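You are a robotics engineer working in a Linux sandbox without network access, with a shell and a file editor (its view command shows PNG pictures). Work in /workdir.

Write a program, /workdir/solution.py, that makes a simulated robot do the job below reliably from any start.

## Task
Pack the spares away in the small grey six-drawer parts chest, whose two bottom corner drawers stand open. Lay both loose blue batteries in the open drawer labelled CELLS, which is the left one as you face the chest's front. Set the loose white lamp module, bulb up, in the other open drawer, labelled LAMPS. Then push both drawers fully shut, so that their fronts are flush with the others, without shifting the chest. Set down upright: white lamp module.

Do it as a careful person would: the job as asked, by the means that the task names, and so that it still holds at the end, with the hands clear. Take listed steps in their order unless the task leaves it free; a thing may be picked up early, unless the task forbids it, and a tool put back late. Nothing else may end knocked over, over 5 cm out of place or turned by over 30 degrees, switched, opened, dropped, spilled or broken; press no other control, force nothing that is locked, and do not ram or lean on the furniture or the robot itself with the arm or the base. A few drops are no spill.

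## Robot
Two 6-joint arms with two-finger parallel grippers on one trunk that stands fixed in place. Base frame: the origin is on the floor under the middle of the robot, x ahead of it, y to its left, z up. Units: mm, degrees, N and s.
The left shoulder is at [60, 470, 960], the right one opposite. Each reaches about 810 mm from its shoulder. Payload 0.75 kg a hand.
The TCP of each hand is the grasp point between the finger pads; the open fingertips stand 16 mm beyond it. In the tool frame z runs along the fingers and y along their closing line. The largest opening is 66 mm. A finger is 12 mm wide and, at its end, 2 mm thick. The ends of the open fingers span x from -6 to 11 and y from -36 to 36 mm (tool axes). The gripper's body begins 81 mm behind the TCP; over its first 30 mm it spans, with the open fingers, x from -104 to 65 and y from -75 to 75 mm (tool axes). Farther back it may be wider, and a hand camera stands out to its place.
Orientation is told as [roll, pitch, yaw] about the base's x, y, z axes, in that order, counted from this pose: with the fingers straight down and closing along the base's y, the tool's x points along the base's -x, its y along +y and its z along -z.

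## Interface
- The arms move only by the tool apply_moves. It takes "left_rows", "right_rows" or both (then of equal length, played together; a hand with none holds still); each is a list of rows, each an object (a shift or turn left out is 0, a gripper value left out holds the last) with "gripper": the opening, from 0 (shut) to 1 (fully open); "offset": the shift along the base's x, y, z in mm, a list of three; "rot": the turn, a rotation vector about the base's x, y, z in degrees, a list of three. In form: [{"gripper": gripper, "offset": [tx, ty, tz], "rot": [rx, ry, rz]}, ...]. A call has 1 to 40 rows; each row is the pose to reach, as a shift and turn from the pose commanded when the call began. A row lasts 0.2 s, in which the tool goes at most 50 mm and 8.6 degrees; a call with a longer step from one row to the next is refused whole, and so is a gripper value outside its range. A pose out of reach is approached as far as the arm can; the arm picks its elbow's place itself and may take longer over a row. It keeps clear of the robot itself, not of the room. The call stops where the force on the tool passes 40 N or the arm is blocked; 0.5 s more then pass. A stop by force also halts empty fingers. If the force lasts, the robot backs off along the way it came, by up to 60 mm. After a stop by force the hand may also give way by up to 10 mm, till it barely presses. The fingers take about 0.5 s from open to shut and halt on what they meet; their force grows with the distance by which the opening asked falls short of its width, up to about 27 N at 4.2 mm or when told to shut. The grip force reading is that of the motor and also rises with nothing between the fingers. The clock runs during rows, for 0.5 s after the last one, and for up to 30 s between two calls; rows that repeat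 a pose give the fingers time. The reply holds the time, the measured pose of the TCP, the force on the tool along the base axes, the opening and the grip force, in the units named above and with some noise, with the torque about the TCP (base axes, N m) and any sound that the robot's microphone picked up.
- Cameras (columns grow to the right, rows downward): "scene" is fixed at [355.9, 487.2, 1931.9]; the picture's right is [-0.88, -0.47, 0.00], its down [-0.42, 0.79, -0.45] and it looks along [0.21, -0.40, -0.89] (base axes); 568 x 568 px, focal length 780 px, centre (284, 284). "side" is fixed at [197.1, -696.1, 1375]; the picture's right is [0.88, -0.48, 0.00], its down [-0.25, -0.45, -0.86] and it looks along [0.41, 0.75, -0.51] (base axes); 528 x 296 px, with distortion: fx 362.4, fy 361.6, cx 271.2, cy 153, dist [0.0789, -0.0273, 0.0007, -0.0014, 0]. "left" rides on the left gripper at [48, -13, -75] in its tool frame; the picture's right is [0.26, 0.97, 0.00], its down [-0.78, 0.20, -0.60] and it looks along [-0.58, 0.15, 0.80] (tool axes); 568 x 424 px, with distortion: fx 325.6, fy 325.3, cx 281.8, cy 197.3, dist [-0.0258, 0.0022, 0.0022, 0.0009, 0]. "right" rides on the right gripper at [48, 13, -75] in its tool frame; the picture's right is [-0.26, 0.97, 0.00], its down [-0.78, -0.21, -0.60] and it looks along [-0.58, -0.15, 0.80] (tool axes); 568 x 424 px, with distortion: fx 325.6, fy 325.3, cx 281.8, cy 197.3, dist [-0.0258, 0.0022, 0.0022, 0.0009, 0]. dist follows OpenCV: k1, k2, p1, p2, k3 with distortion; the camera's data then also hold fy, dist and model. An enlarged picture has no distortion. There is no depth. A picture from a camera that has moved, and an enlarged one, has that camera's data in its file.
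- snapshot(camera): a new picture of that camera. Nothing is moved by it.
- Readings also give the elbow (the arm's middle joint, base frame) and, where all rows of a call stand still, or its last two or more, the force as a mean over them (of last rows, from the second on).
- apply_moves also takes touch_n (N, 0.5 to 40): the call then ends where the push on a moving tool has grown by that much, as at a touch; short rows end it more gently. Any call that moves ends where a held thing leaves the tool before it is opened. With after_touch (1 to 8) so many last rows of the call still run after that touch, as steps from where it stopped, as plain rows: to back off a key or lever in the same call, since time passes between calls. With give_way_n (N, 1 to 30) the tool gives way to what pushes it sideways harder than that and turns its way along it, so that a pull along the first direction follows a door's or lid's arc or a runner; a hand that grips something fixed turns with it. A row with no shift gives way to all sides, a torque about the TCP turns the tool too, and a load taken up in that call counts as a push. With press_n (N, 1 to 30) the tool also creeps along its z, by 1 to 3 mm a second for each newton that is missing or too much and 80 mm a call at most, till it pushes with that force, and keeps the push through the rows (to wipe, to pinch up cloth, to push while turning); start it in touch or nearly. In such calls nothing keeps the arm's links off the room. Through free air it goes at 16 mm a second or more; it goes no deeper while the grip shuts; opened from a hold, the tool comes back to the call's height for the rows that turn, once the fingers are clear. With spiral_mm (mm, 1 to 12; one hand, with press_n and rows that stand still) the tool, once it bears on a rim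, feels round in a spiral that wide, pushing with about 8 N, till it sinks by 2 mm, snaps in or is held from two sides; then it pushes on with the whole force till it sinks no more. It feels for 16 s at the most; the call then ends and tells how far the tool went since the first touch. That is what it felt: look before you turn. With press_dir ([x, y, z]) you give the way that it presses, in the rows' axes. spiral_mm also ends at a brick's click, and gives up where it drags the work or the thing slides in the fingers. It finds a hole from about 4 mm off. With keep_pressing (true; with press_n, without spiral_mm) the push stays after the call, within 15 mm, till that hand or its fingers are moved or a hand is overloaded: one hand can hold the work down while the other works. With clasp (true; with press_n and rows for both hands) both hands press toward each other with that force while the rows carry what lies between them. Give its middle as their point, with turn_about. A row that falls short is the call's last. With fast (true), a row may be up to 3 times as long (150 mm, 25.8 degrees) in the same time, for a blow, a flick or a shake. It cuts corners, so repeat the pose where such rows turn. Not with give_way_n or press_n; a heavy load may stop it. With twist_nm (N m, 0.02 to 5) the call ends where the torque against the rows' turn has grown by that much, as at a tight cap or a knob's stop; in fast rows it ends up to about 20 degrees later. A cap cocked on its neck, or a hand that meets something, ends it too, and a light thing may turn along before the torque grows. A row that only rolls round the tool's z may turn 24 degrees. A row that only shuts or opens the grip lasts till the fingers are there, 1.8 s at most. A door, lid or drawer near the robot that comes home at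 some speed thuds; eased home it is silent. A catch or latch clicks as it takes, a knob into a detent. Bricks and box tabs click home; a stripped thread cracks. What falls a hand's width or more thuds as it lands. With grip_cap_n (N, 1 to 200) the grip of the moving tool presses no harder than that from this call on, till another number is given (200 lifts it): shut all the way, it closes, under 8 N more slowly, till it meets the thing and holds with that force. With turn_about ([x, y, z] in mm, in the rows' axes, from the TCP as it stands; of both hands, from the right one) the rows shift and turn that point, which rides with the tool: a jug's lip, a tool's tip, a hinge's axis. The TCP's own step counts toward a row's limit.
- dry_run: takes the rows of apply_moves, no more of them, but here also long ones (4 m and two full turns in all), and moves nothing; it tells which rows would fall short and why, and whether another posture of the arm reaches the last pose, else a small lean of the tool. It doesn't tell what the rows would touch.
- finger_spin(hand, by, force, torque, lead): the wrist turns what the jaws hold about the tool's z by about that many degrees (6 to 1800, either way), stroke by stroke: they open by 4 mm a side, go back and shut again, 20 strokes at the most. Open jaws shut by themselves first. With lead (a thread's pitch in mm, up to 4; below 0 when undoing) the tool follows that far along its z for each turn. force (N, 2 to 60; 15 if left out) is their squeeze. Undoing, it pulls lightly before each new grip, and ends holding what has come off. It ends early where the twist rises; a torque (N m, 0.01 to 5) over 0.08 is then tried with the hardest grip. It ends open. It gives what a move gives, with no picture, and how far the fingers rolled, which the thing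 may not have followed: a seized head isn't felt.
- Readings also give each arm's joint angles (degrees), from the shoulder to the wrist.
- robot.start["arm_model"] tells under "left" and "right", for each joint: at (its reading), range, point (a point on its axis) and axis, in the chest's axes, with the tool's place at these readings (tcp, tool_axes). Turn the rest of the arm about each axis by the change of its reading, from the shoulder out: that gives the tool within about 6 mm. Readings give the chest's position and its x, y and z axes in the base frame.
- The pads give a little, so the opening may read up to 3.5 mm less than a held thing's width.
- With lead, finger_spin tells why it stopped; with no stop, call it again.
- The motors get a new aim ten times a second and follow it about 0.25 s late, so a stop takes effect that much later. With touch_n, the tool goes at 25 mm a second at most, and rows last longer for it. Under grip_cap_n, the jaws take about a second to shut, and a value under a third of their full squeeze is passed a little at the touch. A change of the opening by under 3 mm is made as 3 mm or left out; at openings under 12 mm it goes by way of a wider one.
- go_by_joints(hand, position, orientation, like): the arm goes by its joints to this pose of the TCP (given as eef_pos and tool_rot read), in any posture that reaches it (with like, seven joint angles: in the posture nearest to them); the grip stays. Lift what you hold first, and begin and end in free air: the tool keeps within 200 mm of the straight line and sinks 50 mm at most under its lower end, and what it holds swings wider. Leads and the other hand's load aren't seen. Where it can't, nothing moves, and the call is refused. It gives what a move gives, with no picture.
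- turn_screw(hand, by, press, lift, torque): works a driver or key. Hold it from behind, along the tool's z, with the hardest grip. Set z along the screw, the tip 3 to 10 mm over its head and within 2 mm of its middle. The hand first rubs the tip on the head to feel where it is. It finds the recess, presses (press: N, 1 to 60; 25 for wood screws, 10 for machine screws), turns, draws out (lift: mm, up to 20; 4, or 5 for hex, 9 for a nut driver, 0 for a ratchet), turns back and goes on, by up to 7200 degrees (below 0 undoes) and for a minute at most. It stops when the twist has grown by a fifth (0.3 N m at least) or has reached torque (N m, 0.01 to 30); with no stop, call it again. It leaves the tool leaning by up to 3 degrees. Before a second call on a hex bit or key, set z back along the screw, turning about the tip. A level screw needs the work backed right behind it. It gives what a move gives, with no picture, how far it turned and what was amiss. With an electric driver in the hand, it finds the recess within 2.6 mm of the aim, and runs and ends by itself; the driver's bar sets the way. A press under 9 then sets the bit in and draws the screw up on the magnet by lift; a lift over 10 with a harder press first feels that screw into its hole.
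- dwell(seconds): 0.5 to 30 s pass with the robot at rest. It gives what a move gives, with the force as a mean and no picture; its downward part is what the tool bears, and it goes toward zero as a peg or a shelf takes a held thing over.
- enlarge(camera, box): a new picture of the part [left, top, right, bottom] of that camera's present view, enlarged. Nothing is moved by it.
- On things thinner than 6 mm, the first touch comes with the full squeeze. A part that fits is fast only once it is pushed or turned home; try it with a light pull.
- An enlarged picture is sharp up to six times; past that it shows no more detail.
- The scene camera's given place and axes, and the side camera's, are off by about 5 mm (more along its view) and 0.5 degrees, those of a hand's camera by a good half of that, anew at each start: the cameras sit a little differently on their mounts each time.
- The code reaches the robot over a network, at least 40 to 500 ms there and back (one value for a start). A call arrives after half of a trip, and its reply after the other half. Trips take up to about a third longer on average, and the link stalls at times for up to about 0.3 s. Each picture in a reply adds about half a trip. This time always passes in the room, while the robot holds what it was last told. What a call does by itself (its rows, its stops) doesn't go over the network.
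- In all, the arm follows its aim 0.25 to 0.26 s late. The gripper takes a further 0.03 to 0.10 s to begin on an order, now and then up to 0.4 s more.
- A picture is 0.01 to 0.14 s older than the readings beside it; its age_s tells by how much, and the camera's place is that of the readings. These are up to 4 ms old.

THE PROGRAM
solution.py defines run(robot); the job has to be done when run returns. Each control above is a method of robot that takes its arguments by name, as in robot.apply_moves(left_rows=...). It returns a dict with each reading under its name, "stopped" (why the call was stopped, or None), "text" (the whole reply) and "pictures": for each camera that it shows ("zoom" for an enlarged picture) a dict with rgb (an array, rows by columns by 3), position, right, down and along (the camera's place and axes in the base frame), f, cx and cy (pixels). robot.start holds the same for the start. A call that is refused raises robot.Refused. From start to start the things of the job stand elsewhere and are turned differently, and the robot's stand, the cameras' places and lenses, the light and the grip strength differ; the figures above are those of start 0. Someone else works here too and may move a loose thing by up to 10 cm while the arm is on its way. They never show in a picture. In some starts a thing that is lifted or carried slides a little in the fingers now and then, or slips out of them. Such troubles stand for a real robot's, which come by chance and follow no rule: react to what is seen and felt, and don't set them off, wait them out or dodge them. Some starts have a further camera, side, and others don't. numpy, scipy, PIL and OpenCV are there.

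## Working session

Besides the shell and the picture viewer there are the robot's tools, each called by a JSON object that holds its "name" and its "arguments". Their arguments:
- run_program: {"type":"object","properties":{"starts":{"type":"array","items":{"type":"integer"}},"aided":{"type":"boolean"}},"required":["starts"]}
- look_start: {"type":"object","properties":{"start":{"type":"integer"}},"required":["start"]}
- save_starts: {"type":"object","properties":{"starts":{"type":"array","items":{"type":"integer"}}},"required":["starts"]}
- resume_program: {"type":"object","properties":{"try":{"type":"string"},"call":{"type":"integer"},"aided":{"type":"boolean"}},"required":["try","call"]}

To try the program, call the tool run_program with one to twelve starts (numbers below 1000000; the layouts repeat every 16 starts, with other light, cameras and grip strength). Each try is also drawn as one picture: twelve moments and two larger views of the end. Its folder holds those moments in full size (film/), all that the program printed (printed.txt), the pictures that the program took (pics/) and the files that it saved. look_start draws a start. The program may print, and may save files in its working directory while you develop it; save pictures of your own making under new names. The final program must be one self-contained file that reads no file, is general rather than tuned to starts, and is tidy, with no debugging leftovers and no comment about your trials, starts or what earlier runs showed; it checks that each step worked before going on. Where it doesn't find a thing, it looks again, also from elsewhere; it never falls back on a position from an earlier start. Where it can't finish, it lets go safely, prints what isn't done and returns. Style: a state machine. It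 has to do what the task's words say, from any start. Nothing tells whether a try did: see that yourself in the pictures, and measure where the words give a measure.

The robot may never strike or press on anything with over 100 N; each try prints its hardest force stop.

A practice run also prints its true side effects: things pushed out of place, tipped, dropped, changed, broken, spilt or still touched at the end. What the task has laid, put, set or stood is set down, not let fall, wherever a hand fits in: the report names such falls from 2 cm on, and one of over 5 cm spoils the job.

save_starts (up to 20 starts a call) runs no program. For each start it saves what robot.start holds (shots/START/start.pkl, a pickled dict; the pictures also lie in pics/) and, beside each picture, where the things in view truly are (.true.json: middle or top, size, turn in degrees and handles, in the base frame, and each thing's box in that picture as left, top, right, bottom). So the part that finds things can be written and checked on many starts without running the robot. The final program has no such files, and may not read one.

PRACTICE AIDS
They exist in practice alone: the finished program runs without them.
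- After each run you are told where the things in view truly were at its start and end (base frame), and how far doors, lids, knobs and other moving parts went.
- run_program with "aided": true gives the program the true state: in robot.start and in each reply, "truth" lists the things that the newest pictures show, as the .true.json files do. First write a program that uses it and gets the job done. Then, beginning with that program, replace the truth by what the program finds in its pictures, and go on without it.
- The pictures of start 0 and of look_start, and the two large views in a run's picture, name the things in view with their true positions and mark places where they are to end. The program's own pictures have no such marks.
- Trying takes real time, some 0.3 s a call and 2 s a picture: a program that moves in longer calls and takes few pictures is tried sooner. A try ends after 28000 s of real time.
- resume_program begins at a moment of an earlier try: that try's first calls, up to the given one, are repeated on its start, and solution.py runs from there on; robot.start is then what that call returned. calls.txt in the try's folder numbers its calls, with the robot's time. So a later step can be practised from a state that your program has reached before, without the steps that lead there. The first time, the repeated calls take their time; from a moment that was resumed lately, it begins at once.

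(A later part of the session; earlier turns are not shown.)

View /workdir/dev/m_scene0.png

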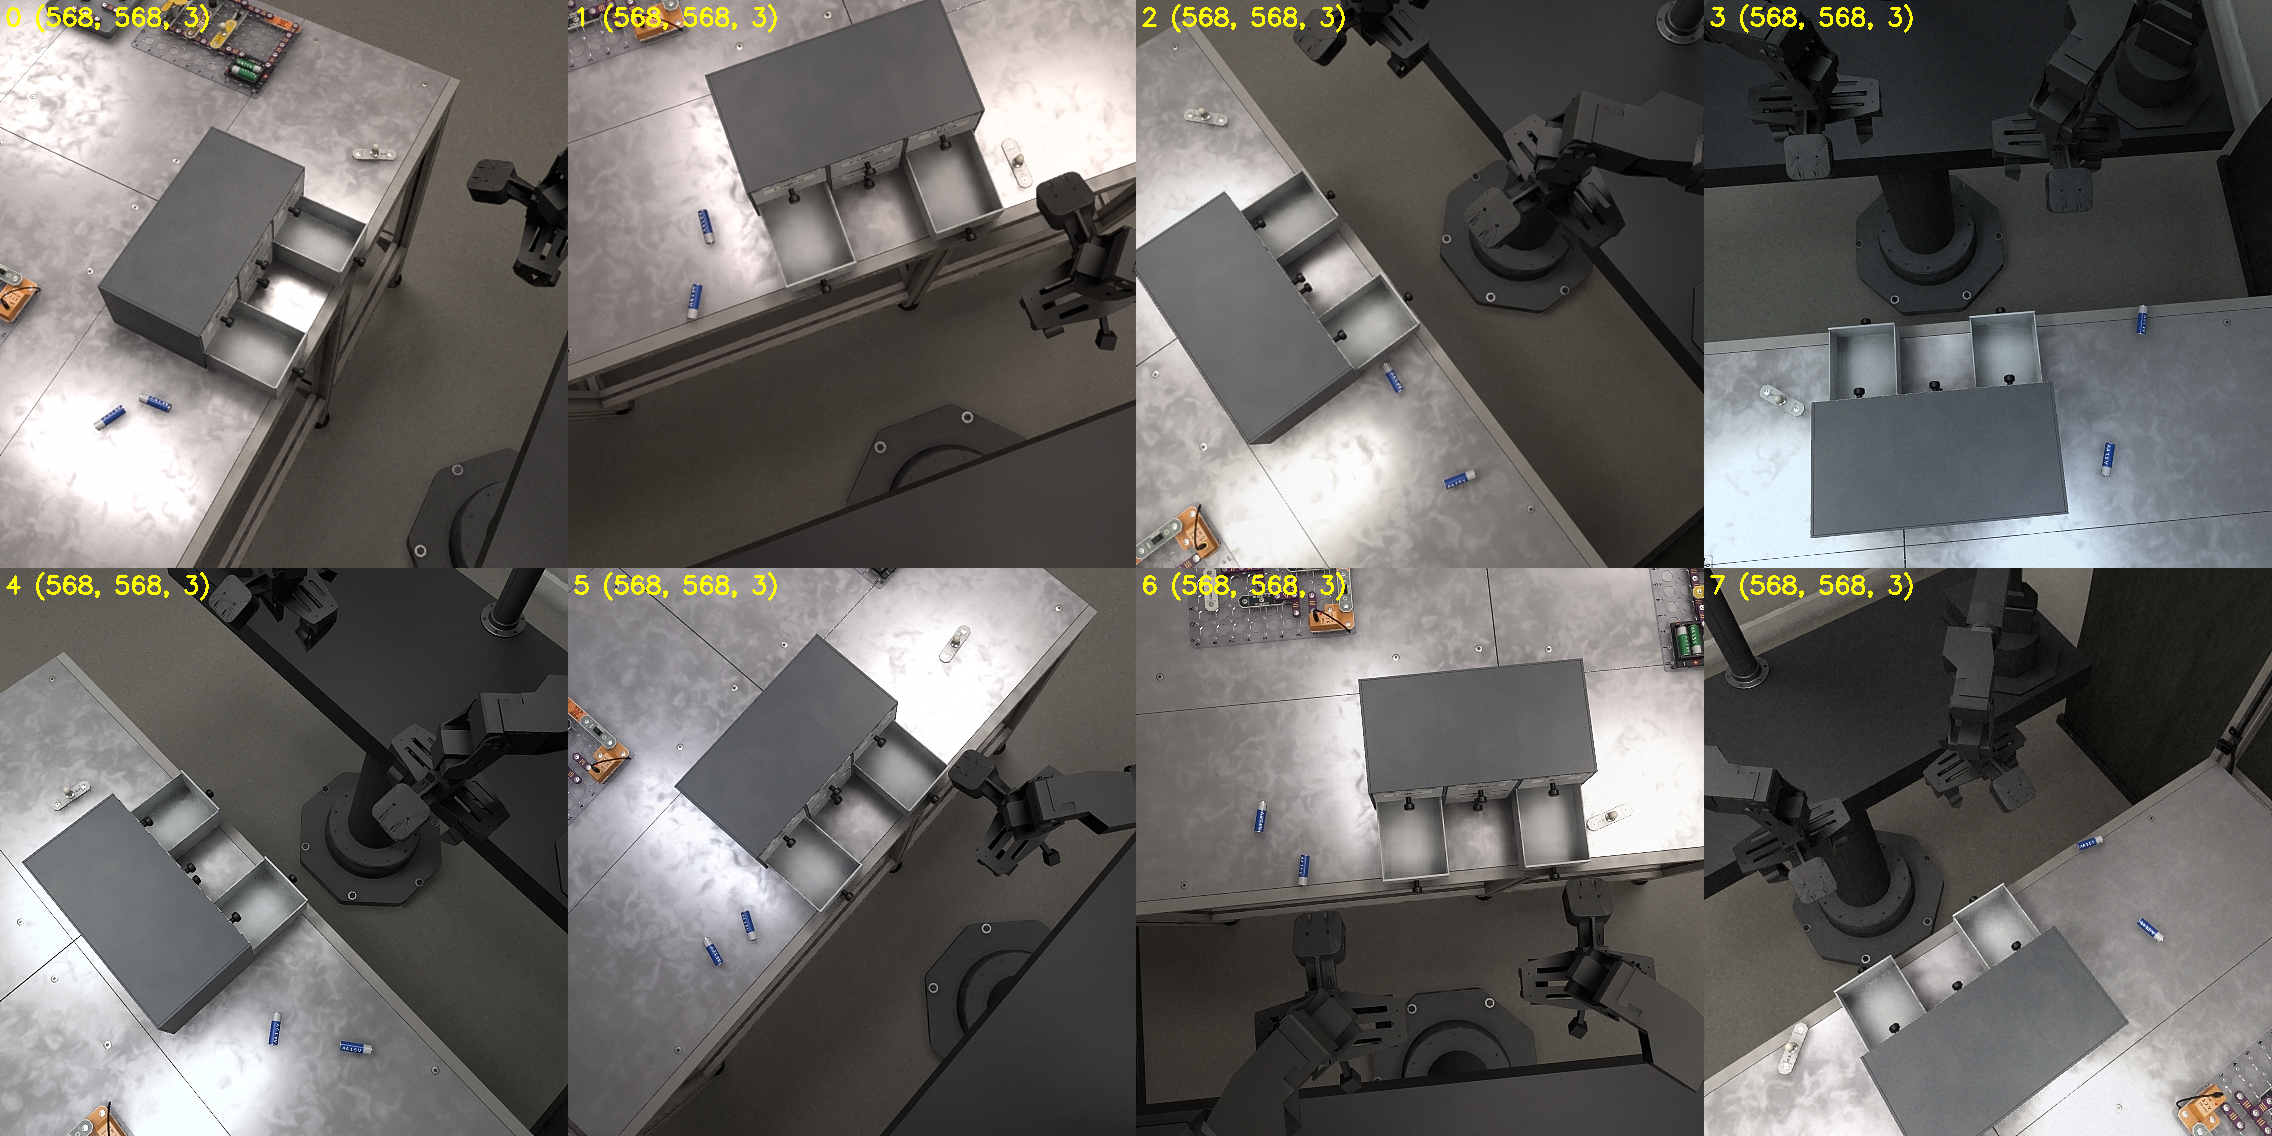

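View /workdir/dev/m_scene1.png

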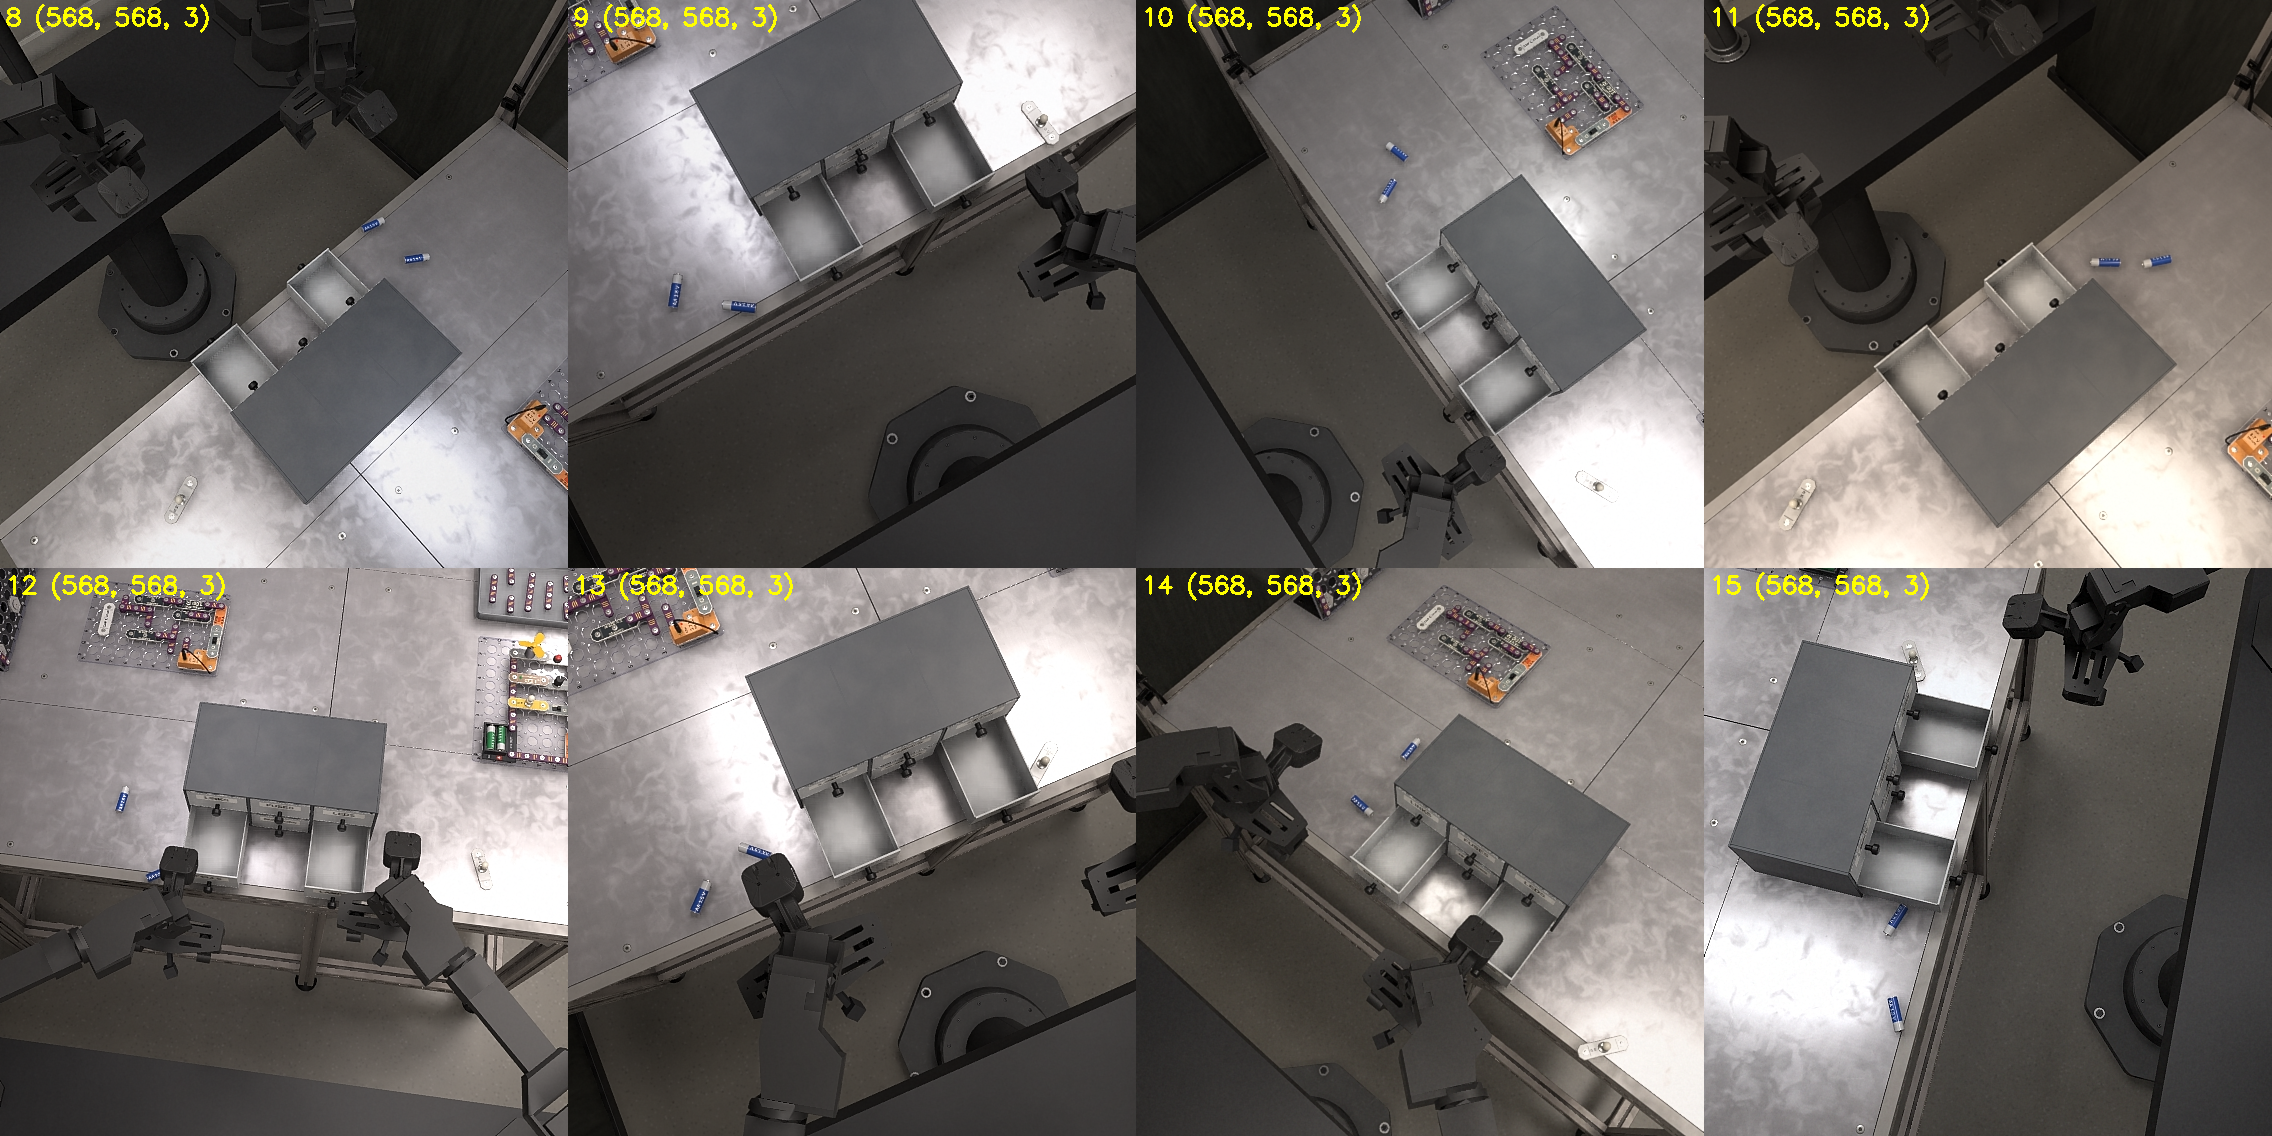

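```bash
cd /workdir; cat > dev/tr.py <<'E'
import pickle, json, sys, glob,numpy as np
for i in map(int,sys.argv[1:]):
    s=pickle.load(open(f'shots/{i}/start.pkl','rb'))
    th={}
    for f in glob.glob(f'shots/{i}/pics/*.true.json'):
        for t in json.load(open(f))['things']:
            th[(t['name'],tuple(t.get('centre',t.get('top'))))]=t
    print('==',i,'L',s['left_eef_pos'],'R',s['right_eef_pos'],'chest',s['chest position'],'cam',s['pictures']['scene']['position'],s['pictures']['scene']['f'], 'side' in s['pictures'])
    for k in sorted(th):
        t=th[k]
        if 'inside' in k[0] and 'lamps' in k[0]: continue
        print('   ',k[0],k[1],t.get('yaw',''),t.get('size',''),t.get('now',''),t.get('handles',''))
E
python3 dev/tr.py $(seq 0 15)
```

```text
== 0 L [316.7, 728.1, 1044.9] R [277.8, -83.4, 1060.8] chest [-0.1, 0.0, 959.9] cam [ 355.9  487.2 1931.9] 780.3 True
    battery (694.0, 248.0, 807.0) 6.0 [50.0, 14.0, 14.0]  
    battery (741.0, 300.0, 807.0) 65.0 [50.0, 14.0, 14.0]  
    cells drawer (615.0, 108.0, 821.0)   120.0 [[519.0, 108.0, 822.0]]
    inside of the cells drawer (600.0, 108.0, 808.0) -90.0 [93.0, 116.0]  
    lamp module (595.0, -324.0, 816.0) -154.0 [78.0, 22.0, 33.0]  
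    lamps drawer (615.0, -108.0, 821.0)   120.0 [[519.0, -108.0, 822.0]]
== 1 L [307.6, 731.5, 1031.6] R [327.3, -135.3, 1032.7] chest [0.1, 0.0, 960.1] cam [ 319.1  122.7 1893.7] 780.3 True
    battery (518.0, 288.0, 807.0) 151.0 [50.0, 14.0, 14.0]  
    battery (614.0, 238.0, 807.0) 176.0 [50.0, 14.0, 14.0]  
    cells drawer (565.0, 108.0, 821.0)   120.0 [[469.0, 108.0, 822.0]]
    fuses drawer (685.0, 0.0, 883.0)   0.0 [[589.0, 0.0, 884.0]]
    inside of the cells drawer (550.0, 108.0, 808.0) -90.0 [93.0, 116.0]  
    lamp module (551.0, -214.0, 816.0) -178.0 [78.0, 22.0, 33.0]  
    lamps drawer (565.0, -108.0, 821.0)   120.0 [[469.0, -108.0, 822.0]]
    leds drawer (685.0, -108.0, 883.0)   0.0 [[589.0, -108.0, 884.0]]
    parts chest (690.0, 0.0, 864.0) -90.0 [328.0, 170.0, 128.0]  
    resistors drawer (685.0, 0.0, 821.0)   0.0 [[589.0, 0.0, 822.0]]
== 2 L [309.7, 172.6, 1111.7] R [323.5, -143.8, 1039.9] chest [-0.0, 0.1, 960.0] cam [ 580.8  290.9 1792.4] 622.1 True
    battery (565.0, 195.0, 807.0) -97.0 [50.0, 14.0, 14.0]  
    battery (573.0, 379.0, 807.0) 163.0 [50.0, 14.0, 14.0]  
    cells drawer (565.0, 108.0, 821.0)   120.0 [[469.0, 108.0, 822.0]]
    fuses drawer (685.0, 0.0, 883.0)   0.0 [[589.0, 0.0, 884.0]]
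    inside of the cells drawer (550.0, 108.0, 808.0) -90.0 [93.0, 116.0]  
    lamp module (560.0, -363.0, 816.0) -46.0 [78.0, 22.0, 33.0]  
    lamps drawer (565.0, -108.0, 821.0)   120.0 [[469.0, -108.0, 822.0]]
    leds drawer (685.0, -108.0, 883.0)   0.0 [[589.0, -108.0, 884.0]]
    links drawer (685.0, 108.0, 883.0)   0.0 [[589.0, 108.0, 884.0]]
    parts chest (690.0, 0.0, 864.0) -90.0 [328.0, 170.0, 128.0]  
    resistors drawer (685.0, 0.0, 821.0)   0.0 [[589.0, 0.0, 822.0]]
== 3 L [352.1, 226.4, 1042.4] R [286.6, -45.5, 1061.2] chest [0.1, -0.1, 960.1] cam [ 731.5  101.  1740.8] 592.5 True
    battery (500.0, 387.0, 807.0) 164.0 [50.0, 14.0, 14.0]  
    battery (711.0, 298.0, 807.0) -18.0 [50.0, 14.0, 14.0]  
    cells drawer (565.0, 158.0, 821.0)   120.0 [[469.0, 158.0, 822.0]]
    fuses drawer (685.0, 50.0, 883.0)   0.0 [[589.0, 50.0, 884.0]]
    inside of the cells drawer (550.0, 158.0, 808.0) -90.0 [93.0, 116.0]  
    lamp module (579.0, -193.0, 816.0) -123.0 [78.0, 22.0, 33.0]  
    lamps drawer (565.0, -58.0, 821.0)   120.0 [[469.0, -58.0, 822.0]]
    leds drawer (685.0, -58.0, 883.0)   0.0 [[589.0, -58.0, 884.0]]
    links drawer (685.0, 158.0, 883.0)   0.0 [[589.0, 158.0, 884.0]]
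    parts chest (690.0, 50.0, 864.0) -90.0 [328.0, 170.0, 128.0]  
    resistors drawer (685.0, 50.0, 821.0)   0.0 [[589.0, 50.0, 822.0]]
== 4 L [352.4, 226.5, 1077.2] R [270.6, -104.1, 1078.8] chest [-0.0, -0.1, 960.0] cam [ 680.6  308.7 1741.7] 567.5 True
    battery (581.0, 371.0, 807.0) 129.0 [50.0, 14.0, 14.0]  
    battery (653.0, 265.0, 807.0) -141.0 [50.0, 14.0, 14.0]  
    cells drawer (565.0, 108.0, 821.0)   120.0 [[469.0, 108.0, 822.0]]
    fuses drawer (685.0, 0.0, 883.0)   0.0 [[589.0, 0.0, 884.0]]
    inside of the cells drawer (550.0, 108.0, 808.0) -90.0 [93.0, 116.0]  
    lamp module (652.0, -282.0, 816.0) 177.0 [78.0, 22.0, 33.0]  
    lamps drawer (565.0, -108.0, 821.0)   120.0 [[469.0, -108.0, 822.0]]
    links drawer (685.0, 108.0, 883.0)   0.0 [[589.0, 108.0, 884.0]]
== 5 L [313.4, 728.5, 1026.9] R [341.8, -91.4, 1014.4] chest [0.1, -0.1, 960.0] cam [ 391.4  165.5 1988.9] 711.4 True
    battery (562.0, 253.0, 807.0) 149.0 [50.0, 14.0, 14.0]  
    battery (579.0, 323.0, 807.0) -18.0 [50.0, 14.0, 14.0]  
    cells drawer (565.0, 108.0, 821.0)   120.0 [[469.0, 108.0, 822.0]]
    fuses drawer (685.0, 0.0, 883.0)   0.0 [[589.0, 0.0, 884.0]]
    inside of the cells drawer (550.0, 108.0, 808.0) -90.0 [93.0, 116.0]  
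    lamp module (624.0, -346.0, 816.0) -84.0 [78.0, 22.0, 33.0]  
    lamps drawer (565.0, -108.0, 821.0)   120.0 [[469.0, -108.0, 822.0]]
    leds drawer (685.0, -108.0, 883.0)   0.0 [[589.0, -108.0, 884.0]]
    links drawer (685.0, 108.0, 883.0)   0.0 [[589.0, 108.0, 884.0]]
    parts chest (690.0, 0.0, 864.0) -90.0 [328.0, 170.0, 128.0]  
    resistors drawer (685.0, 0.0, 821.0)   0.0 [[589.0, 0.0, 822.0]]
== 6 L [320.1, 151.6, 1064.6] R [331.9, -123.1, 984.0] chest [-0.0, -0.0, 960.0] cam [ 411.6   58.5 1787.6] 614.6 True
    battery (518.0, 235.0, 807.0) 169.0 [50.0, 14.0, 14.0]  
    battery (611.0, 297.0, 807.0) -12.0 [50.0, 14.0, 14.0]  
    cells drawer (565.0, 58.0, 821.0)   120.0 [[469.0, 58.0, 822.0]]
    fuses drawer (685.0, -50.0, 883.0)   0.0 [[589.0, -50.0, 884.0]]
    inside of the cells drawer (550.0, 58.0, 808.0) -90.0 [93.0, 116.0]  
    lamp module (556.0, -262.0, 816.0) 108.0 [78.0, 22.0, 33.0]  
    lamps drawer (565.0, -158.0, 821.0)   120.0 [[469.0, -158.0, 822.0]]
    leds drawer (685.0, -158.0, 883.0)   0.0 [[589.0, -158.0, 884.0]]
    links drawer (685.0, 58.0, 883.0)   0.0 [[589.0, 58.0, 884.0]]
    parts chest (690.0, -50.0, 864.0) -90.0 [328.0, 170.0, 128.0]  
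    resistors drawer (685.0, -50.0, 821.0)   0.0 [[589.0, -50.0, 822.0]]
== 7 L [376.8, 181.9, 983.9] R [343.0, -86.7, 983.0] chest [0.0, 0.1, 960.0] cam [ 773.4  -76.  1747.3] 574.9 True
    battery (491.0, 347.0, 807.0) 76.0 [50.0, 14.0, 14.0]  
    battery (679.0, 328.0, 807.0) 11.0 [50.0, 14.0, 14.0]  
    cells drawer (565.0, 108.0, 821.0)   120.0 [[469.0, 108.0, 822.0]]
    fuses drawer (685.0, 0.0, 883.0)   0.0 [[589.0, 0.0, 884.0]]
    inside of the cells drawer (550.0, 108.0, 808.0) -90.0 [93.0, 116.0]  
    lamp module (509.0, -256.0, 816.0) -50.0 [78.0, 22.0, 33.0]  
    lamps drawer (565.0, -108.0, 821.0)   120.0 [[469.0, -108.0, 822.0]]
    leds drawer (685.0, -108.0, 883.0)   0.0 [[589.0, -108.0, 884.0]]
    links drawer (685.0, 108.0, 883.0)   0.0 [[589.0, 108.0, 884.0]]
    parts chest (690.0, 0.0, 864.0) -90.0 [328.0, 170.0, 128.0]  
    resistors drawer (685.0, 0.0, 821.0)   0.0 [[589.0, 0.0, 822.0]]
== 8 L [385.7, 269.8, 1046.0] R [284.2, -59.4, 1067.9] chest [-0.1, 0.0, 960.0] cam [ 746.9 -125.1 1733.2] 532.9 True
    battery (490.0, 329.0, 807.0) 75.0 [50.0, 14.0, 14.0]  
    battery (597.0, 340.0, 807.0) 58.0 [50.0, 14.0, 14.0]  
    cells drawer (565.0, 158.0, 821.0)   120.0 [[469.0, 158.0, 822.0]]
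    fuses drawer (685.0, 50.0, 883.0)   0.0 [[589.0, 50.0, 884.0]]
    inside of the cells drawer (550.0, 158.0, 808.0) -90.0 [93.0, 116.0]  
    lamp module (638.0, -258.0, 816.0) -70.0 [78.0, 22.0, 33.0]  
    lamps drawer (565.0, -58.0, 821.0)   120.0 [[469.0, -58.0, 822.0]]
    leds drawer (685.0, -58.0, 883.0)   0.0 [[589.0, -58.0, 884.0]]
    links drawer (685.0, 158.0, 883.0)   0.0 [[589.0, 158.0, 884.0]]
    parts chest (690.0, 50.0, 864.0) -90.0 [328.0, 170.0, 128.0]  
    resistors drawer (685.0, 50.0, 821.0)   0.0 [[589.0, 50.0, 822.0]]
== 9 L [332.5, 709.2, 969.2] R [374.1, -186.1, 983.7] chest [-0.1, -0.1, 960.1] cam [ 413.1  107.4 1942.6] 776.8 True
    battery (552.0, 204.0, 807.0) 54.0 [50.0, 14.0, 14.0]  
    battery (618.0, 274.0, 807.0) -37.0 [50.0, 14.0, 14.0]  
    cells drawer (615.0, 58.0, 821.0)   120.0 [[519.0, 58.0, 822.0]]
    fuses drawer (735.0, -50.0, 883.0)   0.0 [[639.0, -50.0, 884.0]]
    inside of the cells drawer (600.0, 58.0, 808.0) -90.0 [93.0, 116.0]  
    lamp module (574.0, -321.0, 816.0) -173.0 [78.0, 22.0, 33.0]  
    lamps drawer (615.0, -158.0, 821.0)   120.0 [[519.0, -158.0, 822.0]]
    leds drawer (735.0, -158.0, 883.0)   0.0 [[639.0, -158.0, 884.0]]
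    links drawer (735.0, 58.0, 883.0)   0.0 [[639.0, 58.0, 884.0]]
    parts chest (740.0, -50.0, 864.0) -90.0 [328.0, 170.0, 128.0]  
    resistors drawer (735.0, -50.0, 821.0)   0.0 [[639.0, -50.0, 822.0]]
== 10 L [309.6, 733.2, 1005.5] R [388.4, -154.3, 983.0] chest [0.2, 0.0, 959.9] cam [ 436.   -96.3 1953.2] 646.5 True
    battery (644.0, 313.0, 807.0) -155.0 [50.0, 14.0, 14.0]  
    battery (705.0, 368.0, 807.0) 104.0 [50.0, 14.0, 14.0]  
    cells drawer (615.0, 108.0, 821.0)   120.0 [[519.0, 108.0, 822.0]]
    fuses drawer (735.0, 0.0, 883.0)   0.0 [[639.0, 0.0, 884.0]]
    inside of the cells drawer (600.0, 108.0, 808.0) -90.0 [93.0, 116.0]  
    lamp module (629.0, -328.0, 816.0) 113.0 [78.0, 22.0, 33.0]  
    lamps drawer (615.0, -108.0, 821.0)   120.0 [[519.0, -108.0, 822.0]]
    leds drawer (735.0, -108.0, 883.0)   0.0 [[639.0, -108.0, 884.0]]
    links drawer (735.0, 108.0, 883.0)   0.0 [[639.0, 108.0, 884.0]]
    parts chest (740.0, 0.0, 864.0) -90.0 [328.0, 170.0, 128.0]  
    resistors drawer (735.0, 0.0, 821.0)   0.0 [[639.0, 0.0, 822.0]]
== 11 L [304.0, 181.7, 1114.7] R [320.2, -151.0, 1035.9] chest [-0.0, 0.1, 960.2] cam [ 763.  -172.7 1783.4] 625.7 True
    battery (575.0, 246.0, 807.0) -132.0 [50.0, 14.0, 14.0]  
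    battery (630.0, 313.0, 807.0) -118.0 [50.0, 14.0, 14.0]  
    cells drawer (565.0, 108.0, 821.0)   120.0 [[469.0, 108.0, 822.0]]
    fuses drawer (685.0, 0.0, 883.0)   0.0 [[589.0, 0.0, 884.0]]
    inside of the cells drawer (550.0, 108.0, 808.0) -90.0 [93.0, 116.0]  
    lamp module (561.0, -366.0, 816.0) 112.0 [78.0, 22.0, 33.0]  
    lamps drawer (565.0, -108.0, 821.0)   120.0 [[469.0, -108.0, 822.0]]
    leds drawer (685.0, -108.0, 883.0)   0.0 [[589.0, -108.0, 884.0]]
    parts chest (690.0, 0.0, 864.0) -90.0 [328.0, 170.0, 128.0]  
    resistors drawer (685.0, 0.0, 821.0)   0.0 [[589.0, 0.0, 822.0]]
== 12 L [331.8, 122.0, 983.5] R [373.8, -187.9, 1025.1] chest [-0.1, -0.2, 960.2] cam [  74.3  -65.9 2122.4] 780.3 True
    battery (493.0, 199.0, 807.0) -59.0 [50.0, 14.0, 14.0]  
    battery (624.0, 293.0, 807.0) -5.0 [50.0, 14.0, 14.0]  
    cells drawer (565.0, 108.0, 821.0)   120.0 [[469.0, 108.0, 822.0]]
    fuses drawer (685.0, 0.0, 883.0)   0.0 [[589.0, 0.0, 884.0]]
    inside of the cells drawer (550.0, 108.0, 808.0) -90.0 [93.0, 116.0]  
    lamp module (576.0, -365.0, 816.0) 18.0 [78.0, 22.0, 33.0]  
    lamps drawer (565.0, -108.0, 821.0)   120.0 [[469.0, -108.0, 822.0]]
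    leds drawer (685.0, -108.0, 883.0)   0.0 [[589.0, -108.0, 884.0]]
    links drawer (685.0, 108.0, 883.0)   0.0 [[589.0, 108.0, 884.0]]
    parts chest (690.0, 0.0, 864.0) -90.0 [328.0, 170.0, 128.0]  
    resistors drawer (685.0, 0.0, 821.0)   0.0 [[589.0, 0.0, 822.0]]
== 13 L [389.9, 256.8, 1027.1] R [341.4, -95.5, 1031.8] chest [-0.0, 0.0, 960.0] cam [ 404.4  207.4 1751.8] 643.5 True
    battery (541.0, 398.0, 807.0) -46.0 [50.0, 14.0, 14.0]  
    battery (571.0, 301.0, 807.0) 48.0 [50.0, 14.0, 14.0]  
    cells drawer (565.0, 158.0, 821.0)   120.0 [[469.0, 158.0, 822.0]]
    fuses drawer (685.0, 50.0, 883.0)   0.0 [[589.0, 50.0, 884.0]]
    inside of the cells drawer (550.0, 158.0, 808.0) -90.0 [93.0, 116.0]  
    lamp module (526.0, -145.0, 816.0) -54.0 [78.0, 22.0, 33.0]  
    lamps drawer (565.0, -58.0, 821.0)   120.0 [[469.0, -58.0, 822.0]]
    leds drawer (685.0, -58.0, 883.0)   0.0 [[589.0, -58.0, 884.0]]
    links drawer (685.0, 158.0, 883.0)   0.0 [[589.0, 158.0, 884.0]]
    parts chest (690.0, 50.0, 864.0) -90.0 [328.0, 170.0, 128.0]  
    resistors drawer (685.0, 50.0, 821.0)   0.0 [[589.0, 50.0, 822.0]]
== 14 L [400.3, 209.2, 1009.6] R [339.7, -98.6, 982.8] chest [-0.1, 0.1, 959.8] cam [ 248.3 -178.5 1747.6] 600.9 True
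    battery (585.0, 224.0, 807.0) -96.0 [50.0, 14.0, 14.0]  
    battery (731.0, 234.0, 807.0) 4.0 [50.0, 14.0, 14.0]  
    cells drawer (565.0, 108.0, 821.0)   120.0 [[469.0, 108.0, 822.0]]
    fuses drawer (685.0, 0.0, 883.0)   0.0 [[589.0, 0.0, 884.0]]
    inside of the cells drawer (550.0, 108.0, 808.0) -90.0 [93.0, 116.0]  
    lamp module (502.0, -322.0, 816.0) 142.0 [78.0, 22.0, 33.0]  
    lamps drawer (565.0, -108.0, 821.0)   120.0 [[469.0, -108.0, 822.0]]
    leds drawer (685.0, -108.0, 883.0)   0.0 [[589.0, -108.0, 884.0]]
    links drawer (685.0, 108.0, 883.0)   0.0 [[589.0, 108.0, 884.0]]
    parts chest (690.0, 0.0, 864.0) -90.0 [328.0, 170.0, 128.0]  
    resistors drawer (685.0, 0.0, 821.0)   0.0 [[589.0, 0.0, 822.0]]
== 15 L [341.1, 698.5, 982.1] R [403.8, -209.8, 1006.6] chest [0.1, -0.0, 960.2] cam [ 406.2  324.2 1938. ] 780.3 True
    battery (558.0, 267.0, 807.0) 119.0 [50.0, 14.0, 14.0]  
    battery (596.0, 136.0, 807.0) 73.0 [50.0, 14.0, 14.0]  
    cells drawer (615.0, 58.0, 821.0)   120.0 [[519.0, 58.0, 822.0]]
    fuses drawer (735.0, -50.0, 883.0)   0.0 [[639.0, -50.0, 884.0]]
    inside of the cells drawer (600.0, 58.0, 808.0) -90.0 [93.0, 116.0]  
    lamp module (687.0, -287.0, 816.0) 122.0 [78.0, 22.0, 33.0]  
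    lamps drawer (615.0, -158.0, 821.0)   120.0 [[519.0, -158.0, 822.0]]
    leds drawer (735.0, -158.0, 883.0)   0.0 [[639.0, -158.0, 884.0]]
    links drawer (735.0, 58.0, 883.0)   0.0 [[639.0, 58.0, 884.0]]
    parts chest (740.0, -50.0, 864.0) -90.0 [328.0, 170.0, 128.0]  
    resistors drawer (735.0, -50.0, 821.0)   0.0 [[639.0, -50.0, 822.0]]
```

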